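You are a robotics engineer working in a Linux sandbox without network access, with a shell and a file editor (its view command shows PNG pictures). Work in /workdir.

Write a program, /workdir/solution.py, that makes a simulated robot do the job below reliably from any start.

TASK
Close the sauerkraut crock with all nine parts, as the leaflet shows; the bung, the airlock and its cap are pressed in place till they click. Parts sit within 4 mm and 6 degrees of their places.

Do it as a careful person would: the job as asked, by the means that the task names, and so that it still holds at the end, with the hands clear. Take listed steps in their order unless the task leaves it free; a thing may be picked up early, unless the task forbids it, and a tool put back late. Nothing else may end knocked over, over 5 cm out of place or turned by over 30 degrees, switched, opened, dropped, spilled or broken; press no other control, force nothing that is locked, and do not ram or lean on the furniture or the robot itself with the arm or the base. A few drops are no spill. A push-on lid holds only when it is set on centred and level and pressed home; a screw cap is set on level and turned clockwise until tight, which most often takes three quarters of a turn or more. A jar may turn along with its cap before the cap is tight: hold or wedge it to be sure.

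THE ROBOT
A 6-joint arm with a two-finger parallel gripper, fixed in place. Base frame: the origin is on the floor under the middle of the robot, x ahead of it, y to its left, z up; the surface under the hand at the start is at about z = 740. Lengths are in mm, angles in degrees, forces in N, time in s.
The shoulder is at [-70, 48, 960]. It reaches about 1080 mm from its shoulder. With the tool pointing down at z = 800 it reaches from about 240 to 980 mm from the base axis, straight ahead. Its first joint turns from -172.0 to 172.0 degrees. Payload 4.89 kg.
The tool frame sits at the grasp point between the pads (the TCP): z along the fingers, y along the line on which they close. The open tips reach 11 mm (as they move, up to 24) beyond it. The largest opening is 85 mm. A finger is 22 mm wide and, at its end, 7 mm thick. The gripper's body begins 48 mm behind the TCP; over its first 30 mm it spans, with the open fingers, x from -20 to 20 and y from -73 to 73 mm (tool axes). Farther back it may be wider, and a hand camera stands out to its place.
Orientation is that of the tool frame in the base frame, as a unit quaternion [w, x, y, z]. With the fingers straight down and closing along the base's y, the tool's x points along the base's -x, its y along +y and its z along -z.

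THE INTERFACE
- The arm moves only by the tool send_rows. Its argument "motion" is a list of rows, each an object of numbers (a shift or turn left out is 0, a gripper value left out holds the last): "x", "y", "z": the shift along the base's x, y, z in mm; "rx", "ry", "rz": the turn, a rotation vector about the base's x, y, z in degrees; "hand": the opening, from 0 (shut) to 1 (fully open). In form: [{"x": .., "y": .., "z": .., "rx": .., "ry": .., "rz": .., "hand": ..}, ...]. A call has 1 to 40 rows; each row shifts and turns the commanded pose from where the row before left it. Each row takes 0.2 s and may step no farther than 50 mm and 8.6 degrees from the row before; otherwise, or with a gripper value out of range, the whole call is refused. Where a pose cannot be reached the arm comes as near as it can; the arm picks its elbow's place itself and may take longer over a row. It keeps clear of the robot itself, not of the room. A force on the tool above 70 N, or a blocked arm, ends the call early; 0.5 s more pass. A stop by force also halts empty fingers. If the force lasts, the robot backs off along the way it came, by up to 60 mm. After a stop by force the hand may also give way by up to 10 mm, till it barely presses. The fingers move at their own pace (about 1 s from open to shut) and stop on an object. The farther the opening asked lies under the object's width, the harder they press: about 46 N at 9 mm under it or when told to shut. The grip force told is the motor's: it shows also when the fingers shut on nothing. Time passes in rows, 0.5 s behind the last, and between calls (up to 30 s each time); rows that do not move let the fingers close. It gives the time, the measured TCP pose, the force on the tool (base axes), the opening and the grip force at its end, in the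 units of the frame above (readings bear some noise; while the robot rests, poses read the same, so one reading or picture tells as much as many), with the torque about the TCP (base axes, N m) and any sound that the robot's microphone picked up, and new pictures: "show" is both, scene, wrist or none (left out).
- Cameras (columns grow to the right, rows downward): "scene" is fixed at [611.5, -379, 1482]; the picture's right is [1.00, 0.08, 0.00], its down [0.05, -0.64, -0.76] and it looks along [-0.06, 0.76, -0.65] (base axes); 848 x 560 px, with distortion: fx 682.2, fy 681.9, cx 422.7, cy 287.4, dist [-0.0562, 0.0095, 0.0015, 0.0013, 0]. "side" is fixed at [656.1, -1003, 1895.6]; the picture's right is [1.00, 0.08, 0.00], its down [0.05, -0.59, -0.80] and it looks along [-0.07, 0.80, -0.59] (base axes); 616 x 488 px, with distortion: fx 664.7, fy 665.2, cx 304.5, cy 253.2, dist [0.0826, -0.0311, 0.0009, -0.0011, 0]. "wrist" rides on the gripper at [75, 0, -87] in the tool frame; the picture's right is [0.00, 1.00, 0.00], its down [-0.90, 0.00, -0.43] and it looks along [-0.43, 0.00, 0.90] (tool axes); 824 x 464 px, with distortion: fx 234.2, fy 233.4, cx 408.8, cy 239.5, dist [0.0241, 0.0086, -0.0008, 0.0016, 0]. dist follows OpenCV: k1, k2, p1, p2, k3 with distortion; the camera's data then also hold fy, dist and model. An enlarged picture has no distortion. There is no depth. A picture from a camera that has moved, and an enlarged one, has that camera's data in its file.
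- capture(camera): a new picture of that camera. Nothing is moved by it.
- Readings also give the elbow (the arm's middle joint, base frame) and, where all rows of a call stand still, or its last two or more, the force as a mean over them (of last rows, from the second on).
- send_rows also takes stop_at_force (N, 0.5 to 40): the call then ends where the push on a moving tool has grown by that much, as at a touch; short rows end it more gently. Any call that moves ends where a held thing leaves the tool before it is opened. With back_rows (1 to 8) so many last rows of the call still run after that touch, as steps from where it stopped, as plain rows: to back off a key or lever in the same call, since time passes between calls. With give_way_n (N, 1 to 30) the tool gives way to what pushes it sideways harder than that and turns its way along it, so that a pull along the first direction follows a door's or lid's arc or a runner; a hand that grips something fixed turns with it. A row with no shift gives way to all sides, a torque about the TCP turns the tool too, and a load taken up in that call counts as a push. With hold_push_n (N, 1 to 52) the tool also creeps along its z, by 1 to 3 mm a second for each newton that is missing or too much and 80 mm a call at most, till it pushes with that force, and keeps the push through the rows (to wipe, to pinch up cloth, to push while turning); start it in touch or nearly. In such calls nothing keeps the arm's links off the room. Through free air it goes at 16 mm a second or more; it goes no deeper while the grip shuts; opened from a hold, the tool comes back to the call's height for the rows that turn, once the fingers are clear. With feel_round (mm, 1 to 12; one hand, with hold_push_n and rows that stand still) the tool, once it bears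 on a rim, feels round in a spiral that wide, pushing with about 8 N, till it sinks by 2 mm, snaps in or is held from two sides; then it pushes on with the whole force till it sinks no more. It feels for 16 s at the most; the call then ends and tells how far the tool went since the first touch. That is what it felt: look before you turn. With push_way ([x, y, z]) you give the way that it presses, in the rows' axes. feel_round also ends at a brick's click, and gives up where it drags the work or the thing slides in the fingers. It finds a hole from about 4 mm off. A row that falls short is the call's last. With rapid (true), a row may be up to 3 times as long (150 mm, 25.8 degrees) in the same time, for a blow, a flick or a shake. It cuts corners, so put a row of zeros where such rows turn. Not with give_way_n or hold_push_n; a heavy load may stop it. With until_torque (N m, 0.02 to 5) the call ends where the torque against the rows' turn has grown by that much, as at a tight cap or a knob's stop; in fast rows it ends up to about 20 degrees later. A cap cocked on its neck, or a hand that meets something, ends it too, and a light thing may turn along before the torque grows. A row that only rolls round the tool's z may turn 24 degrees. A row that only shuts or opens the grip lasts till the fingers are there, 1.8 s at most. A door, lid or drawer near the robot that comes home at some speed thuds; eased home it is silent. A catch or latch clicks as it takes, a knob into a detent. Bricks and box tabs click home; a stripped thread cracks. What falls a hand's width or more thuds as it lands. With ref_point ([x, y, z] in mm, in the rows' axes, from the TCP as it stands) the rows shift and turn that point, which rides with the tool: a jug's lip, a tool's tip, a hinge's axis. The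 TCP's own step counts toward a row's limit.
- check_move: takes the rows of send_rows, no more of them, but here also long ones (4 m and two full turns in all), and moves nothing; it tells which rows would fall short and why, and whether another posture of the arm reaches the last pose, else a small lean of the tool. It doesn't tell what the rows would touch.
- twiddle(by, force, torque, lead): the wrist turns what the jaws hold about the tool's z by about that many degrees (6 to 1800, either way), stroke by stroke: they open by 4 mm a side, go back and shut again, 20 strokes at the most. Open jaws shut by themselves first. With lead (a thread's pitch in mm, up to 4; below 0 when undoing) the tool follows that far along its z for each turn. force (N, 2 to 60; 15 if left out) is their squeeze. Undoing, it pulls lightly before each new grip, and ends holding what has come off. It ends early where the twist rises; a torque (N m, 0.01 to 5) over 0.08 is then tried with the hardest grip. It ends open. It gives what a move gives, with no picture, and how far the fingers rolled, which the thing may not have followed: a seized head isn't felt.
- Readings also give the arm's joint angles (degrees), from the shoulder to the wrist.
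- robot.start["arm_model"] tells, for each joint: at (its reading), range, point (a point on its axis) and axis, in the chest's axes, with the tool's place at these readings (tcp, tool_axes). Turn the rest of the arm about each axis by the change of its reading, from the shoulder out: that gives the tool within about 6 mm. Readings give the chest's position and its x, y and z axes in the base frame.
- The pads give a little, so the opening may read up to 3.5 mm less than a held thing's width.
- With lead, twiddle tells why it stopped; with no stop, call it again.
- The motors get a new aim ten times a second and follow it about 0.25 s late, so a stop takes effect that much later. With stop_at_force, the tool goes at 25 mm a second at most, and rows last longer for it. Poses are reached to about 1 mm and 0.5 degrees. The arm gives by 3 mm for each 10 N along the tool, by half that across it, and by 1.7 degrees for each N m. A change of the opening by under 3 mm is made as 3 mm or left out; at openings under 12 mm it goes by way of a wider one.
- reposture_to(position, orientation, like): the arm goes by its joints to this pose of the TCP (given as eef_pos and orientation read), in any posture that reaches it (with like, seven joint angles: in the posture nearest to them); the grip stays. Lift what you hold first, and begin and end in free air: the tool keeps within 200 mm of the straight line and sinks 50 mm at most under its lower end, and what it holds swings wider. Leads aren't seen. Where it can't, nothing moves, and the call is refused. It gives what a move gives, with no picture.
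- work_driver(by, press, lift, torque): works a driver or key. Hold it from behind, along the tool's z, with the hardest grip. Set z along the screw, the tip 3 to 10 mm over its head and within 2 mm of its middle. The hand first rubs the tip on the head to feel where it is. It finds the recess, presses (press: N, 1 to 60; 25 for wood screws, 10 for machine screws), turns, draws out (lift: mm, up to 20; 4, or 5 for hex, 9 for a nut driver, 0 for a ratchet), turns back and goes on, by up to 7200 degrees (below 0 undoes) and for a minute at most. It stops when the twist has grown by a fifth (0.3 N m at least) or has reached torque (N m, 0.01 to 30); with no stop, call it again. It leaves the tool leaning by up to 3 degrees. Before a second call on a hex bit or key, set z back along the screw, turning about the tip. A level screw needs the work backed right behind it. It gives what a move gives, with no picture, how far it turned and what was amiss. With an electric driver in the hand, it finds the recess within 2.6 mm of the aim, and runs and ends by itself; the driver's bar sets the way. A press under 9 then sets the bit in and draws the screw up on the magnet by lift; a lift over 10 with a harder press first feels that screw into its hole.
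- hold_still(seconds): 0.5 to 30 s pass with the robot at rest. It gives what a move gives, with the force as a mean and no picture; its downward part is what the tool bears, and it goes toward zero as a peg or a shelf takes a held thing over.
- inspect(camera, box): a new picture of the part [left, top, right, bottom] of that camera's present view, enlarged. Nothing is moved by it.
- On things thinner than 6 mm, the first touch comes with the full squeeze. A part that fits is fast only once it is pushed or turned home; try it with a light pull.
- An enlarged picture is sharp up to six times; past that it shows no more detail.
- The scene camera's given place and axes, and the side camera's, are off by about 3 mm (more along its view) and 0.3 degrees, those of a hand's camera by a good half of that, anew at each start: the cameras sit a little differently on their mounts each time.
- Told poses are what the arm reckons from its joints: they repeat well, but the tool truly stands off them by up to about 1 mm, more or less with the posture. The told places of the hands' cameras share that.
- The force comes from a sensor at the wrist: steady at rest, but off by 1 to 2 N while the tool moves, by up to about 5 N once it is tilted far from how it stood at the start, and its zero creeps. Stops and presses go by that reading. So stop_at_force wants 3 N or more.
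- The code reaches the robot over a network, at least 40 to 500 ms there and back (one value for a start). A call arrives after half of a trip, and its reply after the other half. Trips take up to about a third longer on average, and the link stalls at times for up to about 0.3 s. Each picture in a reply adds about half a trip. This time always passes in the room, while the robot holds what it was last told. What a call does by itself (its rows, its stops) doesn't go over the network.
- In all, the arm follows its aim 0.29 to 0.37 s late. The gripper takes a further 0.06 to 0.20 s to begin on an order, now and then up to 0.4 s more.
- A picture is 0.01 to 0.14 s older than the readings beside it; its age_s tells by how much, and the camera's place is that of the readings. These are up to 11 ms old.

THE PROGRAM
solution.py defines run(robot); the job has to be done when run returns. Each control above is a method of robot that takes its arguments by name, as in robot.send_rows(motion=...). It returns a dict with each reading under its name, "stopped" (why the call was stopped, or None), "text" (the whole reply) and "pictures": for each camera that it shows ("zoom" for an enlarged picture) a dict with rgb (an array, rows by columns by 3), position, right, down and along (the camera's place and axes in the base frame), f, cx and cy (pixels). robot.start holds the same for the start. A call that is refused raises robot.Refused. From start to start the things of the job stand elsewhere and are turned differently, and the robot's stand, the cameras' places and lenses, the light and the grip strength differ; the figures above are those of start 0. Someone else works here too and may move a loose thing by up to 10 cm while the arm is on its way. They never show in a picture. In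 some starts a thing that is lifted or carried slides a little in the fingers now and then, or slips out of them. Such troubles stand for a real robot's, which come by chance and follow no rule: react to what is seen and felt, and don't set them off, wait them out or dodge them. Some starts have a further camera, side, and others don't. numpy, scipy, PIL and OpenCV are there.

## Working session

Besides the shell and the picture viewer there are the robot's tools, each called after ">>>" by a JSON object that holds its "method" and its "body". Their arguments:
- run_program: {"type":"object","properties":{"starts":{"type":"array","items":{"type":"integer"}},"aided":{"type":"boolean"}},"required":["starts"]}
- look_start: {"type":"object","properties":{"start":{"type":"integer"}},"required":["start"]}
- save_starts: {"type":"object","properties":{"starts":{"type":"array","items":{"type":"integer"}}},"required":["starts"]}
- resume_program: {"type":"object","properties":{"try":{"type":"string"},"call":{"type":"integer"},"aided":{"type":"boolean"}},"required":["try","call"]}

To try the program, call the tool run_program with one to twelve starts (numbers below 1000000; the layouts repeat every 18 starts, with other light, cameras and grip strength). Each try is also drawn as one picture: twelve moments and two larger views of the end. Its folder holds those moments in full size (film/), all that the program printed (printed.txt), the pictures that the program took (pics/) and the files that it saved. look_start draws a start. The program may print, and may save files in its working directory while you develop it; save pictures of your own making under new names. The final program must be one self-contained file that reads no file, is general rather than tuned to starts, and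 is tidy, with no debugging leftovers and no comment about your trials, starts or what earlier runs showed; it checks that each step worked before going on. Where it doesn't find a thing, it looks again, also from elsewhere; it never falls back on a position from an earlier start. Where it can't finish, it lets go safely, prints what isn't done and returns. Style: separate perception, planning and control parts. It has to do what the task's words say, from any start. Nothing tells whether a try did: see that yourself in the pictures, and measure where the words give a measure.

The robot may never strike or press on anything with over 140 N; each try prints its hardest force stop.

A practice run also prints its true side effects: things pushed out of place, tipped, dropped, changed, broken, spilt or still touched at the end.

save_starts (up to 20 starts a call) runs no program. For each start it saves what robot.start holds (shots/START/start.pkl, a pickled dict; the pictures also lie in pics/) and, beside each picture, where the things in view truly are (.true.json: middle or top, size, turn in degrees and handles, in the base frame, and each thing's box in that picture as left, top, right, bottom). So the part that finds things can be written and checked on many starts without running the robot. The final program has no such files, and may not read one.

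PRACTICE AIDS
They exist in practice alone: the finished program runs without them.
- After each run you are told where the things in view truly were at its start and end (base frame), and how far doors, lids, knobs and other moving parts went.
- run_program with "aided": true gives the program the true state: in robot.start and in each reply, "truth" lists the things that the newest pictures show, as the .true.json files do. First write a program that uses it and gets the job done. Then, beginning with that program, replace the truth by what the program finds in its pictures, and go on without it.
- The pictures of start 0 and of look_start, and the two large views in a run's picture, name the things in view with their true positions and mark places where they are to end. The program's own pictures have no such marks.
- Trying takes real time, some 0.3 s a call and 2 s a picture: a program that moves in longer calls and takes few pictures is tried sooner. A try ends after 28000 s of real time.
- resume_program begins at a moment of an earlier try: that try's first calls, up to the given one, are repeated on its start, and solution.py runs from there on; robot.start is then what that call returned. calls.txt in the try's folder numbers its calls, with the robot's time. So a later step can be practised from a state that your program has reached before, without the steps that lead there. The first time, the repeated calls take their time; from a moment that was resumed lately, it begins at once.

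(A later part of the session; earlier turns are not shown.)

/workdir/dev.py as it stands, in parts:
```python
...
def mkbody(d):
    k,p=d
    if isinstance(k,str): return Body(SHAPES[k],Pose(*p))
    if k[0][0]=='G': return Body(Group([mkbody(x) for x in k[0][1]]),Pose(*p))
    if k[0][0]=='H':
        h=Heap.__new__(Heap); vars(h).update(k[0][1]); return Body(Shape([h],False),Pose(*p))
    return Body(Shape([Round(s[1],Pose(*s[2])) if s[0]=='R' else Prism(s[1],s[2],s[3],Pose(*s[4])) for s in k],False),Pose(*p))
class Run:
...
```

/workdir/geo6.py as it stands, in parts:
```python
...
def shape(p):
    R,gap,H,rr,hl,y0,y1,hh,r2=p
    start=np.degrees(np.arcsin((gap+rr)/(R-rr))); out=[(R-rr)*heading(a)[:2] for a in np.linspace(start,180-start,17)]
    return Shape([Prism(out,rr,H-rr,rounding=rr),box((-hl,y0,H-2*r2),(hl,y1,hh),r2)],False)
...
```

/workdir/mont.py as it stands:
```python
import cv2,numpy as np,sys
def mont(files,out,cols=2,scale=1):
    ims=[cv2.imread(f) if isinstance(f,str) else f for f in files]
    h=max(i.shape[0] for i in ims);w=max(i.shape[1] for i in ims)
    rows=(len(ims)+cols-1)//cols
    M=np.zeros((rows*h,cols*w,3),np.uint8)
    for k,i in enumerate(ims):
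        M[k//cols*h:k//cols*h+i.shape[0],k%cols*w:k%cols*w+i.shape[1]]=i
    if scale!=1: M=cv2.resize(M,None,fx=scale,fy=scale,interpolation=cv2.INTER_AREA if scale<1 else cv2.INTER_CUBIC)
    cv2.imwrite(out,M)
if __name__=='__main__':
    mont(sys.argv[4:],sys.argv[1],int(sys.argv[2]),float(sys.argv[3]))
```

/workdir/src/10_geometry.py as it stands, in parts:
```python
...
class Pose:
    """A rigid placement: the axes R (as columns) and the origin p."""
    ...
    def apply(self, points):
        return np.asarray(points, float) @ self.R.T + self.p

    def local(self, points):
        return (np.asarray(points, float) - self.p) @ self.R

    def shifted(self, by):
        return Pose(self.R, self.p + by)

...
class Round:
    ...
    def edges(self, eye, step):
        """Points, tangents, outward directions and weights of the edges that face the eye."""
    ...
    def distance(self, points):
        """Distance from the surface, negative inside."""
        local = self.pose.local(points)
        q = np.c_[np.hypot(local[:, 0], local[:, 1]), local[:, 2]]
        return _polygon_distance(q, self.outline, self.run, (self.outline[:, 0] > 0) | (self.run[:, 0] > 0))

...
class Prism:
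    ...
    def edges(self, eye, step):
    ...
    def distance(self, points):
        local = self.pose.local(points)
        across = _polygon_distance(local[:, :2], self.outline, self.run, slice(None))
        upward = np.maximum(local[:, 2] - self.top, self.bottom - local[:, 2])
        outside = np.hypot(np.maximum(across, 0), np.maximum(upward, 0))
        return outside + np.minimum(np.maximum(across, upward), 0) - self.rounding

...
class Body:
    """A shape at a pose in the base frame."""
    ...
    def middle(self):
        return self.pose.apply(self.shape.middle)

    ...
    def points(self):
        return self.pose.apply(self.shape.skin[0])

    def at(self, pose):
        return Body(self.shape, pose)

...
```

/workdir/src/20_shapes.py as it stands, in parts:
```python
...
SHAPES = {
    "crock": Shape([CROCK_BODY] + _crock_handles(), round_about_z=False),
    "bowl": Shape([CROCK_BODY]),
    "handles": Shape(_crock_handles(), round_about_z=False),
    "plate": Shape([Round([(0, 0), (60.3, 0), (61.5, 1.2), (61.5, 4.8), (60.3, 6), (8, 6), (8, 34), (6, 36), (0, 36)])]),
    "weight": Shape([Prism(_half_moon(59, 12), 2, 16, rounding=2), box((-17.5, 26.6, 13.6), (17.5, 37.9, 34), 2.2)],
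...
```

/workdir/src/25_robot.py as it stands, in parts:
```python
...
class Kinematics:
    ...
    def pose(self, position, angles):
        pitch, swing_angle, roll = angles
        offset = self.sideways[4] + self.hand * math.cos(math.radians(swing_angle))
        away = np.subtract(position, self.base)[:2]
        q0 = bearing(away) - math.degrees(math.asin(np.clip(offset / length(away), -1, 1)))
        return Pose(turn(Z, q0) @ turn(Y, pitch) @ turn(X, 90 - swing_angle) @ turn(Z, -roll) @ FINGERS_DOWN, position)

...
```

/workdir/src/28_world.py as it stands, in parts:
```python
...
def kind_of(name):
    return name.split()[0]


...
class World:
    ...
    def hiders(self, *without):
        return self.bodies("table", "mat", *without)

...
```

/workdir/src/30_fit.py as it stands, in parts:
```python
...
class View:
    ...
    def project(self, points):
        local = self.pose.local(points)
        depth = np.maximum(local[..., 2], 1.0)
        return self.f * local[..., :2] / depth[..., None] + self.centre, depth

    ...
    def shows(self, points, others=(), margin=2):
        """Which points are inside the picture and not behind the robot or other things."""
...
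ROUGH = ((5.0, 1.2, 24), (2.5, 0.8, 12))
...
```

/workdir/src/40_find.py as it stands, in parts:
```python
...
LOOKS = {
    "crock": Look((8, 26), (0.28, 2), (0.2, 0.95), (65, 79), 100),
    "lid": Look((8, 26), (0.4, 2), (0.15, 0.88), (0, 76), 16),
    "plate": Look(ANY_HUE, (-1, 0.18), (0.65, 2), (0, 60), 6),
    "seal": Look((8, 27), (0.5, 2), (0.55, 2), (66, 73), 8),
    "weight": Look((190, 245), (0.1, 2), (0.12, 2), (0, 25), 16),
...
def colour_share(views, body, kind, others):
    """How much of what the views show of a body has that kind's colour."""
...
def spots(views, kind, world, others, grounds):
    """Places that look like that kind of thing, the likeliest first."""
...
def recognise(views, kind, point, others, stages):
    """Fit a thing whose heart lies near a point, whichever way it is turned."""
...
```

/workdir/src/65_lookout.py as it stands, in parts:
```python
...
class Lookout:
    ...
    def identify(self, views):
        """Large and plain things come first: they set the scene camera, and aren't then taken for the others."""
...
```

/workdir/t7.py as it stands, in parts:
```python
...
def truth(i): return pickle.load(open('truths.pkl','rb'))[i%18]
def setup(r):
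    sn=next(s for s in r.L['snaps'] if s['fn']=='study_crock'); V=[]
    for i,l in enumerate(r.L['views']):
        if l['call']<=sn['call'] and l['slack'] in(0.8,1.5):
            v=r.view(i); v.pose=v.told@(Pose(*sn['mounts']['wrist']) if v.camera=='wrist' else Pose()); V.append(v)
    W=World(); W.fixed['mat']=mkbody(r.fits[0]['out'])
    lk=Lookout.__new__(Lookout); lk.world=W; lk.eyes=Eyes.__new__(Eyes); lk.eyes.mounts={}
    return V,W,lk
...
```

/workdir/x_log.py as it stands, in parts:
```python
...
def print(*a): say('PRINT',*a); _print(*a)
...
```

```bash
cd /workdir && cat src/70_handler.py src/80_job.py; cat x_log.py t7.py dev.py show.py lg.sh
```

```text
# ======================================================================================
# Skills: taking, putting and pressing
# ======================================================================================

SQUEEZE = {"plate": 10, "weight": 10, "seal": 6, "lid": 10, "bung": 8, "airlock": 7, "float": 5, "cap": 6}
LIGHT_PUSH, FULL_PUSH = 7.0, 56.0
HELD_PUSH = {"bung": 46.0, "airlock": 14.0}     # what the fingers pass on without sliding; a light push for the rest


class BadHold(Trouble):
    """The part has to be set down and taken anew."""


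class Handler:
    """Moves one part at a time."""

    def __init__(self, world, planner, mover, lookout):
        self.world, self.planner, self.mover, self.lookout, self.arm = world, planner, mover, lookout, mover.arm

    def is_holding(self):
        world = self.world
        return bool(world.held) and self.arm.squeeze > 4 and (
            self.arm.opening > world.grip.width - SQUEEZE[kind_of(world.held)] + 1.2)

    def take(self, name, grip, station, views):
        arm, world = self.arm, self.world
        self.mover.go(station.above(PICK_HOVER))
        station.tool = self.lookout.confirm(name, views) @ station.tool
        arm.set_opening(station.opening)
        self.mover.way_out = station.above(PICK_HOVER).p
        arm.move([station.above(PICK_HOVER - 10), station.above(40)], 15, rest=1)
        if arm.feel(station.tool, 6, 4):
            arm.settle_at(station.tool, 0.7)
        elif length(arm.tool.p - station.tool.p) > 3:
            raise Trouble("the fingers met something")
        arm.set_opening(grip.width - SQUEEZE[kind_of(name)], rest=2)
        closing = arm.tool.R[:, 1]
        centred = arm.tool.shifted(closing * ((station.tool.p - arm.tool.p) @ closing))
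        world.held = name
        world.grip = Grip(grip.pose @ station.tool.inverse() @ centred, grip.width, grip.cost, leeway=2.0)
        if not self.is_holding() or arm.opening > grip.width + 2.5:
            world.held = None
            arm.set_opening(station.opening)
            raise Trouble("the fingers didn't close on it as they should")
        world.handled.add(name)
        self.mover.back_off()

    def line_up(self, name):
        """Bring the held part over its seat, and give the station that puts it home."""
        arm, world = self.arm, self.world
        station = self.planner.place(name, world.grip, arm.tool)[1]
        if station is None:
            raise BadHold("it can't be put home as it is held")
        hover = SEATS[kind_of(name)].entry + PLACE_HOVER - release_height(name, world.grip)
        self.mover.go(station.above(hover))
        for _ in range(4):
            if not self.is_holding():
                raise Trouble("it slipped out")
            if not self.lookout.see_at_seat(name):
                raise BadHold("it isn't in the fingers as it was taken")
            part = world.loose[name]
            world.grip.pose = part.pose.inverse() @ arm.tool
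            home = min(world.seats(name), key=lambda pose: length(rotvec(pose.R @ part.pose.R.T)))
            if part.shape.is_round:
                home = Pose(swing(part.pose.axis, home.axis) @ part.pose.R, home.p)
            fall = unit(home.axis + 1.5 * Z) * release_height(name, world.grip)
            station.tool = home.shifted(fall) @ world.grip.pose
            station.way = home.axis
            goal = station.above(hover)
            if length(goal.p - arm.tool.p) < 3 and length(rotvec(goal.R @ arm.tool.R.T)) < 2.5:
                return station
            arm.move([goal], 10)
            world.carry(arm.tool)
        raise BadHold("it keeps shifting in the fingers")

    def put(self, name, is_retry):
        """Lower the held part into its seat and let go."""
        arm, seat = self.arm, SEATS[kind_of(name)]
        station = self.line_up(name)
        raised = release_height(name, self.world.grip)
        depth, down = seat.entry - raised, -station.way

        def left():
            return (station.tool.p - arm.tool.p) @ down

        self.mover.way_out = station.above(depth + PLACE_HOVER).p
        arm.move([station.above(depth + 8)], 8, rest=1)
        arm.settle_at(station.above(depth + 8))
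        unloaded = arm.force
        if depth < 25 or arm.feel(station.above(8), 4, 2.5):
            arm.feel(station.above(0 if raised else -6), 4, 1)
        allowed = depth - 3 if seat.clicks else min(6, seat.entry / 2)
        if left() > 1.2 and (seat.clicks or left() < 10):
            arm.press(down, HELD_PUSH.get(name, LIGHT_PUSH), left() - 0.5, unloaded)
        if left() > allowed and is_retry:
            arm.feel_round(down, unloaded)
        if left() > allowed:
            raise Trouble("it doesn't go in")
        self.let_go(station, depth + PLACE_HOVER + 35)
        self.world.loose[name] = self.world.loose[name].at(self.world.loose[name].pose.shifted(raised * down))

    def let_go(self, station, clearance):
        self.world.carry(self.arm.tool)
        self.world.held = None
        self.arm.set_opening(station.opening)
        self.mover.way_out = station.above(clearance).p
        self.mover.back_off()
        self.arm.set_opening(FULL_OPENING)

    def set_down(self):
        """Put the held part on a free piece of the mat."""
        station = self.planner.rest(self.world.held, self.world.grip, self.arm.tool)[1]
        if station is None:
            raise Trouble("there is no place to set it down")
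        self.mover.go(station.above(PICK_HOVER))
        self.mover.way_out = station.above(PICK_HOVER).p
        self.arm.feel(station.above(-10), 4, 2)
        self.let_go(station, PICK_HOVER)

    def press_home(self, name):
        """Press a part into its seat with the finger tips, till it snaps."""
        arm = self.arm
        station = self.planner.press(name, arm.tool)
        self.mover.go(station.above(30))
        arm.set_opening(station.opening)
        self.mover.way_out = station.above(40).p
        arm.move([station.above(8)], 8, rest=1)
        arm.settle_at(station.above(8))
        unloaded = arm.force
        if not arm.feel(station.above(-6), 4, 1):
            arm.press(-station.way, FULL_PUSH, self.world.misplacement(name)[1] + 6, unloaded)
        part = self.world.loose[name]
        sunk = np.clip((station.tool.p - arm.tool.p) @ station.way, 0, max(0, self.world.misplacement(name)[1]))
        self.world.loose[name] = part.at(part.pose.shifted(-sunk * station.way))
        self.mover.back_off()
        arm.set_opening(FULL_OPENING)
# ======================================================================================
# The job
# ======================================================================================

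TRIES = 8                   # for each part


class Job:
    """Puts the parts in one after the other, and goes on only when the last one is seen to be home."""

    def __init__(self, robot):
        kinematics = Kinematics(robot.start)
        self.world, self.arm = World(), Arm(robot)
        self.parking = self.arm.tool
        self.eyes = Eyes(robot, self.arm, kinematics)
        self.planner = Planner(self.world, kinematics, self.eyes.whole["scene"].pose.p)
        self.mover = Mover(self.arm, self.world, self.planner)
        self.lookout = Lookout(self.world, self.eyes, self.planner, self.mover)
        self.handler = Handler(self.world, self.planner, self.mover, self.lookout)

    def fetch(self, name, is_lost):
        """Get a part into the hand, unless it sits in its seat. If need be, it is laid out better first."""
        for _ in range(3):
            views = self.lookout.find_and_study(name, is_lost)
            if self.world.is_home(name) or self.world.is_entered(name):
                return
            for goal in (self.planner.place, self.planner.rest):
                grip, station = self.planner.transfer(name, self.arm.tool, goal)
                if grip is not None:
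                    break
            else:
                raise Trouble("there is no way to take it")
            self.handler.take(name, grip, station, views)
            if goal == self.planner.place:
                return
            self.handler.set_down()
        raise Trouble("no grip suits both its place and its seat")

    def secure(self, name, snaps):
        """See that a part is home; press it if it has to click and hasn't since `snaps` were counted."""
        for _ in range(3):
            if not self.lookout.see_at_seat(name):
                raise Trouble("it isn't in its seat")
            if self.world.is_home(name) and (self.arm.snaps > snaps or not SEATS[kind_of(name)].clicks):
                return
            if not self.world.is_entered(name):
                raise Trouble("it sits badly")
            self.handler.press_home(name)
        raise Trouble("it doesn't click")

    def recover(self, trouble):
        """Bring the hand and the world's picture in order after a trouble; tell whether a part was lost."""
        is_lost = bool(self.world.held) and not self.handler.is_holding()
        if is_lost:
            self.world.carry(self.arm.tool)
            self.world.held = None
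        self.mover.back_off()
        if not self.world.held:
            self.arm.set_opening(FULL_OPENING)
        if isinstance(trouble, CrockMoved):
            self.lookout.study_crock()
        elif isinstance(trouble, BadHold) and self.world.held:
            self.handler.set_down()
        return is_lost

    def install(self, name):
        snaps, trouble = self.arm.snaps, None
        for _ in range(TRIES):
            try:
                is_lost = trouble is not None and self.recover(trouble)
                is_retry = bool(self.world.held)
                if not is_retry:
                    self.fetch(name, is_lost)
                if self.world.held:
                    self.handler.put(name, is_retry)
                self.secure(name, snaps)
                self.world.seated.append(name)
                return
            except Trouble as new_trouble:
                trouble = new_trouble
                print(f"{name}: {trouble}")
        raise Trouble(f"gave up on the {name}")

    def recheck(self, name):
        """See that a part wasn't pushed off its place by the one after it."""
        self.world.seated.remove(name)
        self.install(name)

    def retire(self):
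        """Set down what the hand still holds, and lift the hand clear of everything."""
        self.mover.back_off()
        if self.handler.is_holding():
            self.handler.set_down()
        self.arm.set_opening(FULL_OPENING)
        if "mat" in self.world.fixed:
            self.mover.go(self.parking, 120)

    def run(self):
        try:
            self.lookout.survey()
            self.lookout.study_crock()
            for name in ORDER:
                self.install(name)
                if name == "weight 2":
                    self.recheck("weight 1")
        except Trouble as trouble:
            print(f"Stopping: {trouble}.")
        try:
            self.retire()
        except Trouble as trouble:
            print(f"The hand couldn't draw back: {trouble}.")
        missing = [name for name in ORDER if name not in self.world.seated]
        print(f"Not done: {', '.join(missing)}." if missing else "The crock is closed.")


def run(robot):
    Job(robot).run()
# ---- development hooks ----
import pickle, time, traceback
LOG=dict(views=[],fits=[],events=[],snaps=[]); _T0=time.process_time(); _ROBOT=None; _CALL=[0]; _DEPTH=[0]; _TRUTH={}
_TXT=open('log.txt','w')
NAMES={'sauerkraut crock':'crock','press plate':'plate','half-moon weight':'weight','crock seal':'seal','crock lid':'lid','rubber bung':'bung','airlock':'airlock','airlock float':'float','airlock cap':'cap'}
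np.set_printoptions(precision=1,suppress=True,linewidth=200)
def say(*a):
    _TXT.write(' '.join(f'{x:.2f}' if isinstance(x,(float,np.floating)) else str(x) for x in a)+'\n'); _TXT.flush()
def _pp(p): return (p.R,p.p)
def _db(b):
    if isinstance(b.shape.solids[0],Heap): return ([('H',vars(b.shape.solids[0]))],_pp(b.pose))
    if isinstance(b.shape,Group): return ([('G',[_db(x) for x in b.shape.bodies])],_pp(b.pose))
    if isinstance(b.shape,Squashed): return ('bung',_pp(b.pose))
    for k,s in SHAPES.items():
        if s is b.shape: return (k,_pp(b.pose))
    return ([('R',s.outline,_pp(s.pose)) if isinstance(s,Round) else ('P',s.outline,s.bottom,s.top,_pp(s.pose)) for s in b.shape.solids],_pp(b.pose))
def _kind(b): d=_db(b)[0]; return d if isinstance(d,str) else 'other'
class _Spy:
    def __init__(s,r): s.r=r; s.start=r.start; s.Refused=r.Refused
    def __getattr__(s,n):
        def f(**k):
            r=getattr(s.r,n)(**k); _CALL[0]+=1
            if r.get('truth'): _TRUTH['last']=r['truth']
            if n=='send_rows':
                m=k['motion']; tot=np.array([sum(x.get(c,0) for x in m) for c in 'xyz']); o={a:(np.round(b,2) if a=='push_way' else b) for a,b in k.items() if a!='motion'}
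                extra={a:b for a,b in r.items() if a not in s.start and a not in('mean force','mean torque','truth') and a[:4] not in('join','stop')}
                say(f'   #{_CALL[0]} t{r["time"]} rows',len(m),tot,'hand %.1f'%(m[0]['hand']*85) if 'hand' in m[0] else '',o or '','->',np.array(r['eef_pos']),'F',np.array(r.get('mean force',r['ft_force'])),'w',r['grip_width'],r['finger_force'],('TOUCH' if 'as was asked' in (r['stopped'] or '') else (r['stopped'] or '')[:100]),extra or '')
            return r
        return f
_picture=Eyes.picture
def _pic(self,camera,points=None,slack=0.3):
    v=_picture(self,camera,points,slack); v.id=len(LOG['views']); T=v.told
    LOG['views'].append(dict(cam=camera,call=_CALL[0],tool=_pp(self.arm.tool),w=self.arm.opening,pose=_pp(v.pose),slack=slack,jpg=cv2.imencode('.jpg',v.rgb,[1,97,cv2.IMWRITE_JPEG_SAMPLING_FACTOR,cv2.IMWRITE_JPEG_SAMPLING_FACTOR_444])[1],truth=_TRUTH.pop('last',None),pic=dict(f=v.f,cx=v.centre[0],cy=v.centre[1],position=T.p,right=T.R[:,0],down=T.R[:,1],along=T.R[:,2])))
    return v
Eyes.picture=_pic
def _wrapfit(fn,name):
    def g(views,*a,**k):
        vs=[(v.id,_pp(v.pose),v.slack) for v in views]
        _DEPTH[0]+=1
        try: f=fn(views,*a,**k)
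        finally: _DEPTH[0]-=1
        if _DEPTH[0]==0 and f is not None:
            def enc(x): return ('B',_db(x)) if isinstance(x,Body) else ('L',[_db(y) for y in x]) if isinstance(x,list) and x and isinstance(x[0],Body) else ('W',None) if isinstance(x,World) else ('V',x)
            LOG['fits'].append(dict(fn=name,views=vs,args=[enc(x) for x in a],kw={q:enc(x) for q,x in k.items()},out=_db(f.body),score=f.score))
            d=''
            if isinstance(a[0],Body): d=f'moved {f.body.middle-a[0].middle} {length(rotvec(f.body.pose.R@a[0].pose.R.T)):.1f}deg'
            say(f'  fit{len(LOG["fits"])-1}',name,_kind(f.body),'v',[v[0] for v in vs] if len(vs)<6 else len(vs),f.score,[round(s,2) for s in f.scores.values()][:5],'mid',f.body.middle,'tilt %.1f yaw %.1f'%(f.body.tilt,bearing(f.body.pose.R[:,0])),d)
        return f
    return g
fit_body=_wrapfit(fit_body,'fit_body'); recognise=_wrapfit(recognise,'recognise'); find=_wrapfit(find,'find')
_JOB=[None]
def _trace(cls,n):
    fn=getattr(cls,n)
    def g(self,*a,**k):
        say(f'{n}',*[x for x in a if isinstance(x,(str,Trouble))],f'[call {_CALL[0]}, cpu {time.process_time()-_T0:.0f}]'); J=_JOB[0]; W=J.world
        LOG['snaps'].append(dict(fn=n,args=[x for x in a if isinstance(x,str)],call=_CALL[0],nfit=len(LOG['fits']),tool=_pp(J.arm.tool),w=J.arm.opening,fixed={q:_db(b) for q,b in W.fixed.items() if b},loose={q:_db(b) for q,b in W.loose.items()},seated=list(W.seated),mounts={q:_pp(m) for q,m in J.eyes.mounts.items()},held=W.held,grip=W.grip and (_pp(W.grip.pose),W.grip.width)))
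        try: r=fn(self,*a,**k)
        except Trouble as e:
            if not hasattr(e,'told'): say('TROUBLE in',n,e); e.told=1
            raise
        if n=='transfer' and r[0]: g_,s=r; say('   grip pitch %.0f'%angle_between(g_.pose.axis,-Z),'w',g_.width,'p',g_.pose.p,'lean %.0f'%angle_between(s.tool.axis,-Z),'open',s.opening)
        elif n=='see_at_seat' and not W.held: say('   =>',a[0],r,np.array(W.misplacement(a[0])))
        return r
    setattr(cls,n,g)
for _c in (Job,Lookout,Handler):
    for _n,_f in list(vars(_c).items()):
        if callable(_f) and _n not in('run','is_holding','find_and_study','let_go','identify') and not _n.startswith('_'): _trace(_c,_n)
_trace(Planner,'transfer')
_print=print
def print(*a): say('PRINT',*a); _print(*a)
def run(robot):
    LOG['start']={k:v for k,v in robot.start.items() if k!='pictures'}
    try: _JOB[0]=Job(_Spy(robot)); _JOB[0].run()
    except Exception as e: say(traceback.format_exc()); print('EXC',repr(e))
    finally: say('end cpu',time.process_time()-_T0); pickle.dump(LOG,open('log.pkl','wb'))
from dev import *
import dev, multiprocessing as mp
def truth(i): return pickle.load(open('truths.pkl','rb'))[i%18]
def setup(r):
    sn=next(s for s in r.L['snaps'] if s['fn']=='study_crock'); V=[]
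    for i,l in enumerate(r.L['views']):
        if l['call']<=sn['call'] and l['slack'] in(0.8,1.5):
            v=r.view(i); v.pose=v.told@(Pose(*sn['mounts']['wrist']) if v.camera=='wrist' else Pose()); V.append(v)
    W=World(); W.fixed['mat']=mkbody(r.fits[0]['out'])
    lk=Lookout.__new__(Lookout); lk.world=W; lk.eyes=Eyes.__new__(Eyes); lk.eyes.mounts={}
    return V,W,lk
def one(d):
    r=Run(d); V,W,lk=setup(r); T=truth(int(d.split('start')[1])); out=[]; t0=time.process_time(); sc={}; f0=dev.find; fb=dev.fit_body; g=[]
    def ff(v,k,*a):
        f=f0(v,k,*a); sc[k]=f.score if f else 0; return f
    def fbb(v,b,*a,**k):
        f=fb(v,b,*a,**k)
        if isinstance(b.shape,Group): g.append(f'G{len(b.shape.bodies)} {f.score:.2f} {np.round(f.body.middle-b.middle,1)}')
        return f
    dev.find=ff; dev.fit_body=fbb; lk.identify(V); dev.find=f0; dev.fit_body=fb; es=[]
    for n in ('crock',)+ORDER:
        ms=[m for m in W.loose if kind_of(m)==kind_of(n)]
        e=min([length(W.loose[m].middle-T[n]['centre']) for m in ms]+[999]); es.append(e)
        if e>6: out.append(f'{n}:{e:.0f}')
    return f"{d[5:]} {time.process_time()-t0:.0f}s {g[0] if g else ''} med {np.median(es):.1f} "+' '.join(f'{k[:2]}{s*100:.0f}' for k,s in sc.items())+' BAD '*bool(out)+' '.join(out)
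if __name__=='__main__':
    ds=[d for a in sys.argv[1:] for d in sorted(glob.glob(f'runs/{a}*'))]
    with mp.Pool(2) as p:
        for s in p.imap(one,ds): print(s)
import glob,pickle,json,time,sys
for f in sorted(glob.glob('/workdir/src/*.py')):
    exec(compile(open(f).read(),f,'exec'))
from mont import mont
np.set_printoptions(precision=2,suppress=True,linewidth=160)
def draw(view,bodies,others=(),size=500,crop=True,col=(0,255,255),gain=True):
    im=view.rgb[:,:,::-1].astype(np.float32)
    if gain: im=255*(im/255)**0.7
    im=im.astype(np.uint8).copy()
    b=bodies[0]; c,d=view.project(b.middle); h=1.2*b.shape.radius*view.f/d*np.linalg.norm(b.middle-view.pose.p)/d if crop else None
    if crop:
        s=size/(2*h); M=np.array([[s,0,size/2-s*c[0]],[0,s,size/2-s*c[1]]]); im=cv2.warpAffine(im,M,(size,size),flags=cv2.INTER_LINEAR)
    else: M=np.eye(3)[:2]
    for b in bodies:
        P,_,_,w=b.shape.edges(b.pose.local(view.pose.p),b.shape.radius/14); P=b.pose.apply(P)
        ok=view.shows(P,[o for o in others if o is not b]); px=view.project(P)[0]@M[:,:2].T+M[:,2]
        for p,ww in zip(px[ok],w[ok]): cv2.circle(im,(int(p[0]*16),int(p[1]*16)),14,col if ww>.7 else (255,0,255),-1,cv2.LINE_AA,4)
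    return im
def undist(p):
    K=np.array([[p['f'],0,p['cx']],[0,p['fy'],p['cy']],[0,0,1]]); K2=K.copy(); K2[1,1]=p['f']
    return dict(p,rgb=cv2.undistort(p['rgb'],K,np.array(p['dist']),None,K2))
def toolof(r): q=r['orientation']; return Pose(Rotation.from_quat([*q[1:],q[0]]).as_matrix(),r['eef_pos'])
def survey_log(i):
    D=pickle.load(open(glob.glob(f'runs/00[678]_start{i}/log.pkl')[0],'rb')); K=Kinematics(D['start']); V={}
    for l in D['log']:
        tool=Pose(*l['tool']); v=View(l['cam'],l['pic'],None,K.bodies(tool,l['w'])[:1 if l['cam']=='wrist' else None]); v.tool=tool; v.w=l['w']; V.setdefault(l['tag'],[]).append(v)
    T={}
    for t in json.load(open(f'shots/{i}/pics/000_scene.true.json'))['things']+[t for L in D['truth'] for t in L]:
        n={'sauerkraut crock':'crock','press plate':'plate','half-moon weight':'weight','crock seal':'seal','crock lid':'lid','rubber bung':'bung','airlock':'airlock','airlock float':'float','airlock cap':'cap'}.get(t['name'],t['name'])
        if n=='weight': n='weight 1' if 'weight 1' not in T or length(np.subtract(T['weight 1']['centre'],t['centre']))<5 else 'weight 2'
        T[n]=t
    return V,T,K,D
def pad_mount(v):
    bl,sl=v.blockers,v.slack; v.blockers=[]; v.slack=0.01
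    f=fit_body([v],Body(Shape(pad_boxes(v.w),False),v.tool),2.0,0,0,((5,0.6,40),(1.5,0.25,12))); v.blockers,v.slack=bl,sl
    return v.told.inverse()@v.tool@f.body.pose.inverse()@v.told
def mkbody(d):
    k,p=d
    if isinstance(k,str): return Body(SHAPES[k],Pose(*p))
    if k[0][0]=='G': return Body(Group([mkbody(x) for x in k[0][1]]),Pose(*p))
    if k[0][0]=='H':
        h=Heap.__new__(Heap); vars(h).update(k[0][1]); return Body(Shape([h],False),Pose(*p))
    return Body(Shape([Round(s[1],Pose(*s[2])) if s[0]=='R' else Prism(s[1],s[2],s[3],Pose(*s[4])) for s in k],False),Pose(*p))
class Run:
    def __init__(s,name):
        s.dir=sorted(glob.glob(f"/workdir/runs/{name}*"))[0] if not name.startswith('runs') else name
        s.L=pickle.load(open(s.dir+'/log.pkl','rb')); s.K=Kinematics(s.L['start']); s.fits=s.L['fits']
    def view(s,i,pose=None,slack=None):
        l=s.L['views'][i]; tool=Pose(*l['tool'])
        v=View(l['cam'],dict(l['pic'],rgb=cv2.imdecode(l['jpg'],1)),None,s.K.bodies(tool,l['w'])[:1 if l['cam']=='wrist' else None],slack or l['slack'])
        v.pose=Pose(*(pose or l['pose'])); v.tool=tool; v.id=i; v.w=l['w']; return v
    def fit(s,i):
        f=s.fits[i]; dec=lambda x: mkbody(x[1]) if x[0]=='B' else [mkbody(y) for y in x[1]] if x[0]=='L' else x[1]
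        return [s.view(*v) for v in f['views']],[dec(x) for x in f['args']],{k:dec(x) for k,x in f['kw'].items()},mkbody(f['out'])
    def others(s,i):
        _,a,k,_=s.fit(i); return next((x for x in [*a,*k.values()] if isinstance(x,list) and x and isinstance(x[0],Body)),[])
    def show(s,i,size=420,body=None):
        V,a,k,b=s.fit(i); o=s.others(i); b=body or b
        return [draw(v,[b],o,size) for v in V if v.shows(b.points[::20]).any()]
from dev import *
r=Run(sys.argv[1]); ims=[i for n in sys.argv[3:] for i in r.show(int(n),int(sys.argv[2]))]
mont(ims,'v/a.png',min(len(ims),1600//int(sys.argv[2])))
#!/bin/bash
# lg.sh RUN from-regex [nlines]
grep -v "^see_at\|^transfer\|^confirm\|rows 3 \[ *-\?0\.[0-9]* *-\?[01]\.[0-9]* *-\?[01]\.[0-9]* *\]" $(ls -d runs/$1 runs/$1* 2>/dev/null | head -1)/log.txt | sed 's/stop_at_force/saf/; s/array//' | awk -v r="$2" '$0~r{p=1} p' | cut -c1-190 | head -${3:-60}
```

```bash
cd /workdir && export OMP_NUM_THREADS=1 && ls runs | tr '\n' ' ' && time python3 t7.py 014
```

```text
002_start4 003_start15 004_start15 005_start4 006_start0 007_start1 007_start10 007_start11 007_start12 007_start2 007_start3 007_start4 007_start5 007_start6 007_start7 007_start8 007_start9 008_start13 008_start14 008_start15 008_start16 008_start17 009_start13 010_start1 010_start13 011_start13 012_start13 013_start0 013_start13 013_start15 013_start2 014_start0 014_start1 014_start2 014_start3 014_start4 014_start5 014_start0 61s G6 0.69 [0.7 1.4 1.3] med 1.9 cr77 li80 pl73 se74 ca74 bu83 we65 ai57 ho77 fl76
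014_start1 56s G6 0.71 [2.7 0.7 6. ] med 1.6 cr74 li71 pl70 se74 ca77 bu77 we45 ai72 ho77 fl53 BAD weight 2:44 float:371
014_start2 34s G6 0.67 [ 4.   6.2 -0.7] med 1.6 cr76 li82 pl76 se83 ca85 bu78 we79 ai76 ho78 fl80
014_start3 45s G6 0.69 [1.2 3.1 6.6] med 2.4 cr71 li78 pl71 se76 ca82 bu79 we39 ai63 ho80 fl78 BAD weight 2:44
014_start4 28s G6 0.67 [-6.5 -1.9 -3.4] med 1.4 cr80 li80 pl76 se83 ca83 bu80 we74 ai74 ho75 fl84
014_start5 51s G6 0.75 [ 1.5 -1.1 -5. ] med 1.7 cr81 li79 pl73 se82 ca84 bu78 we80 ai68 ho0 fl77
real	2m39.254s
user	4m34.578s
sys	0m1.832s
```

```bash
cd /workdir && export OMP_NUM_THREADS=1 && cat > t8.py <<'EOF'
from t7 import *
import dev
d=sorted(glob.glob(f'runs/{sys.argv[1]}*'))[0]; name=sys.argv[2]; r=Run(d); T=truth(int(d.split('start')[1]))
cache=f'/tmp/id_{d[5:]}.pkl'
V,W,lk=setup(r)
try:
    fx,lo,poses=pickle.load(open(cache,'rb')); W.fixed={k:mkbody(v) for k,v in fx.items()}; W.loose={k:mkbody(v) for k,v in lo.items()}
    for v,p in zip(V,poses): v.pose=Pose(*p)
except FileNotFoundError:
    lk.identify(V)
    def _pp(p): return (p.R,p.p)
    def _db(b):
        if isinstance(b.shape.solids[0],Heap): return ([('H',vars(b.shape.solids[0]))],_pp(b.pose))
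        for k,s in SHAPES.items():
            if s is b.shape: return (k,_pp(b.pose))
        return ([('R',s.outline,_pp(s.pose)) if isinstance(s,Round) else ('P',s.outline,s.bottom,s.top,_pp(s.pose)) for s in b.shape.solids],_pp(b.pose))
    pickle.dump(({k:_db(b) for k,b in W.fixed.items()},{k:_db(b) for k,b in W.loose.items()},[_pp(v.pose) for v in V]),open(cache,'wb'))
if __name__=='__main__':
    kind=kind_of(name); others=W.hiders(name)
    for n in T:
        if kind_of(n)==kind: print('true',n,T[n]['centre'],'mat-local',W.fixed['mat'].pose.local(T[n]['centre']))
    print('leaflet',W.fixed['mat'].pose.local(W.fixed['leaflet'].pose.p))
    for p in spots(V,kind,W,others,[W.fixed['mat']]):
        p=p+min(0,SHAPES[kind].middle[2]+4-LOOKS[kind].height)*Z
        f=recognise(V,kind,p,others,ROUGH); pts,nr=f.body.shape.skin; inner=f.body.pose.apply(pts-3*nr)
        print(p,'->',f.body.middle,'tilt %.0f sc %.2f'%(f.body.tilt,f.score),[round(s,2) for s in f.scores.values()],'low %.0f'%f.body.points[:,2].min(),'col %.2f'%colour_share(V,f.body,kind,others),'ovl %.2f'%max(np.mean(o.distance(inner,0)<-1) for o in others))
EOF
(python3 t8.py 014_start1 "weight 2" > /tmp/o1.txt; python3 t8.py 014_start1 float >> /tmp/o1.txt) & python3 t8.py 014_start3 "weight 2" > /tmp/o2.txt; wait; cat /tmp/o1.txt /tmp/o2.txt
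```

```text
true weight 1 [379.0, 481.0, 769.0] mat-local [-101.79 -132.72   29.  ]
true weight 2 [366.0, 826.0, 769.0] mat-local [-354.92  102.05   29.  ]
leaflet [-185.  150.    0.]
[377.23 801.98 768.  ] -> [395.66 793.29 773.44] tilt 1 sc 0.45 [0.51, 0.51, 0.39, 0.35] low 756 col 0.53 ovl 0.00
[377.24 492.27 768.  ] -> [379.25 481.51 765.9 ] tilt 2 sc 0.72 [0.76, 0.51, 0.78, 0.72, 0.73, 0.81] low 748 col 0.23 ovl 0.60
true float [597.0, 219.0, 757.0] mat-local [ 237.62 -163.85   17.  ]
leaflet [-185.  150.    0.]
[962.73 186.82 756.  ] -> [965.63 180.99 748.01] tilt 85 sc 0.53 [0.39, 0.66] low 736 col 0.69 ovl 0.00
[1017.89   85.    756.  ] -> [1014.09   86.59  748.85] tilt 101 sc 0.21 [0.21] low 736 col 0.45 ovl 0.00
[952.13  91.36 756.  ] -> [950.02  87.92 755.26] tilt 94 sc 0.39 [0.39] low 744 col 0.36 ovl 0.00
[1053.96   36.21  756.  ] -> [1052.97   38.01  753.1 ] tilt 89 sc 0.02 [0.02] low 742 col 0.49 ovl 0.00
[890.62 -16.83 756.  ] -> [892.78 -12.66 756.63] tilt 108 sc 0.34 [0.34] low 742 col 0.42 ovl 0.00
[850.31  78.63 756.  ] -> [863.51  85.66 748.25] tilt 89 sc 0.44 [0.35, 0.15, 0.46, 0.89] low 737 col 0.14 ovl 0.00
[614.84 216.51 756.  ] -> [619.23 214.98 739.58] tilt 1 sc 0.54 [0.16, 0.75, 0.09, 0.84, 0.84] low 722 col 0.15 ovl 0.00
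[960.62 121.06 756.  ] -> [955.87 120.21 748.36] tilt 94 sc 0.42 [0.42] low 737 col 0.26 ovl 0.00
[941.53   8.63 756.  ] -> [940.89   8.6  756.58] tilt 90 sc 0.42 [0.42] low 746 col 0.39 ovl 0.00
[1030.62    8.63  756.  ] -> [1027.65   -1.07  757.14] tilt 179 sc 0.31 [0.31] low 740 col 0.25 ovl 0.00
true weight 1 [363.0, 550.0, 762.0] mat-local [-161.28 -195.35   22.  ]
true weight 2 [437.0, 897.0, 769.0] mat-local [-354.45  102.25   29.  ]
leaflet [-145.  150.    0.]
[343.64 540.16 756.  ] -> [362.54 551.22 758.47] tilt 8 sc 0.76 [0.61, 0.71, 0.8, 0.77, 0.82] low 737 col 0.63 ovl 1.00
[449.86 875.28 768.  ] -> [469.38 866.97 766.65] tilt 2 sc 0.39 [0.34, 0.44, 0.36] low 748 col 0.39 ovl 0.00
```

```bash
cd /workdir && export OMP_NUM_THREADS=1 && cat > /tmp/a.py <<'EOF'
import sys; sys.path.insert(0,'/workdir'); sys.argv=['','014_start1','weight 2']
from t8 import *
b=W.loose['weight 2']
b2=b.at(b.pose.shifted(np.array(T['weight 2']['centre'])-b.middle))
big=Body(SHAPES['lid'],Pose(p=np.array(T['weight 2']['centre'])-10*Z))
ims=[]
for v in V:
    if v.shows(b2.points[::20],W.hiders('weight 2')).mean()>.2:
        im=v.rgb[:,:,::-1].copy(); P,_,_,w=b.shape.edges(b.pose.local(v.pose.p),4); px=v.project(b.pose.apply(P))[0]
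        for p in px: cv2.circle(im,(int(p[0]),int(p[1])),1,(0,255,255),-1)
        c=v.project(np.array(T['weight 2']['centre']))[0].astype(int); cv2.circle(im,tuple(map(int,c)),3,(0,0,255),-1)
        ims.append(cv2.resize(cv2.getRectSubPix(im,(330,330),tuple(map(float,c))),(400,400)))
mont(ims,'v/a.png',4)
print(T['weight 2'])
EOF
python3 /tmp/a.py
```

```text
{'name': 'half-moon weight', 'centre': [366.0, 826.0, 769.0], 'size': [120.0, 51.0, 34.0], 'yaw': -45.0, 'tilt': 0, 'foot_top_z': [752.0, 786.0]}
```

View /workdir/v/a.png

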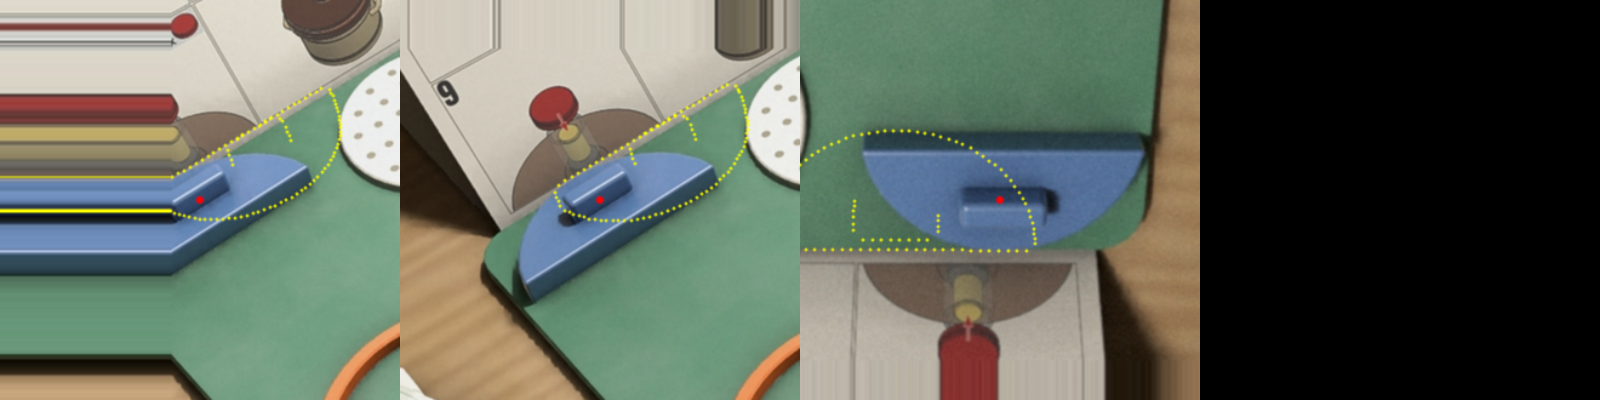

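```bash
cd /workdir && export OMP_NUM_THREADS=1 && cat > /tmp/a.py <<'EOF'
import sys; sys.path.insert(0,'/workdir'); sys.argv=['','014_start1','float']
from t8 import *
c3=np.array(T['float']['centre'])
b=Body(SHAPES['float'],Pose(p=c3-17*Z))
ims=[]
for v in V:
    if v.shows(b.points[::20],[]).mean()>.2:
        im=v.rgb[:,:,::-1].copy(); P,_,_,w=b.shape.edges(b.pose.local(v.pose.p),4); px=v.project(b.pose.apply(P))[0]
        for p in px: cv2.circle(im,(int(p[0]),int(p[1])),0,(255,0,0),-1)
        c=v.project(c3)[0].astype(int)
        ims.append(cv2.resize(cv2.getRectSubPix(im,(130,130),tuple(map(float,c))),(260,260))); print(v.camera,v.pose.p,v.shows(b.points[::20],W.hiders('float')).mean())
ims2=[cv2.resize(v.rgb[:,:,::-1],(520,260)) for v in V if v.shows(np.array([[963,185,750.]]))[0]]
mont(ims,'v/a.png',6); mont(ims2,'v/b.png',3)
EOF
python3 /tmp/a.py && python3 -c "
import cv2,numpy as np
a,b=cv2.imread('/workdir/v/a.png'),cv2.imread('/workdir/v/b.png'); w=max(a.shape[1],b.shape[1])
cv2.imwrite('/workdir/v/a.png',np.vstack([np.pad(x,((0,0),(0,w-x.shape[1]),(0,0))) for x in (a,b)]))"
```

```text
wrist [ 662.49  149.5  1203.79] 1.0
scene [-278.23  455.91 1514.1 ] 1.0
wrist [ 505.4   301.49 1203.58] 1.0
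scene [-278.23  455.91 1514.1 ] 1.0
scene [-278.23  455.91 1514.1 ] 1.0
```

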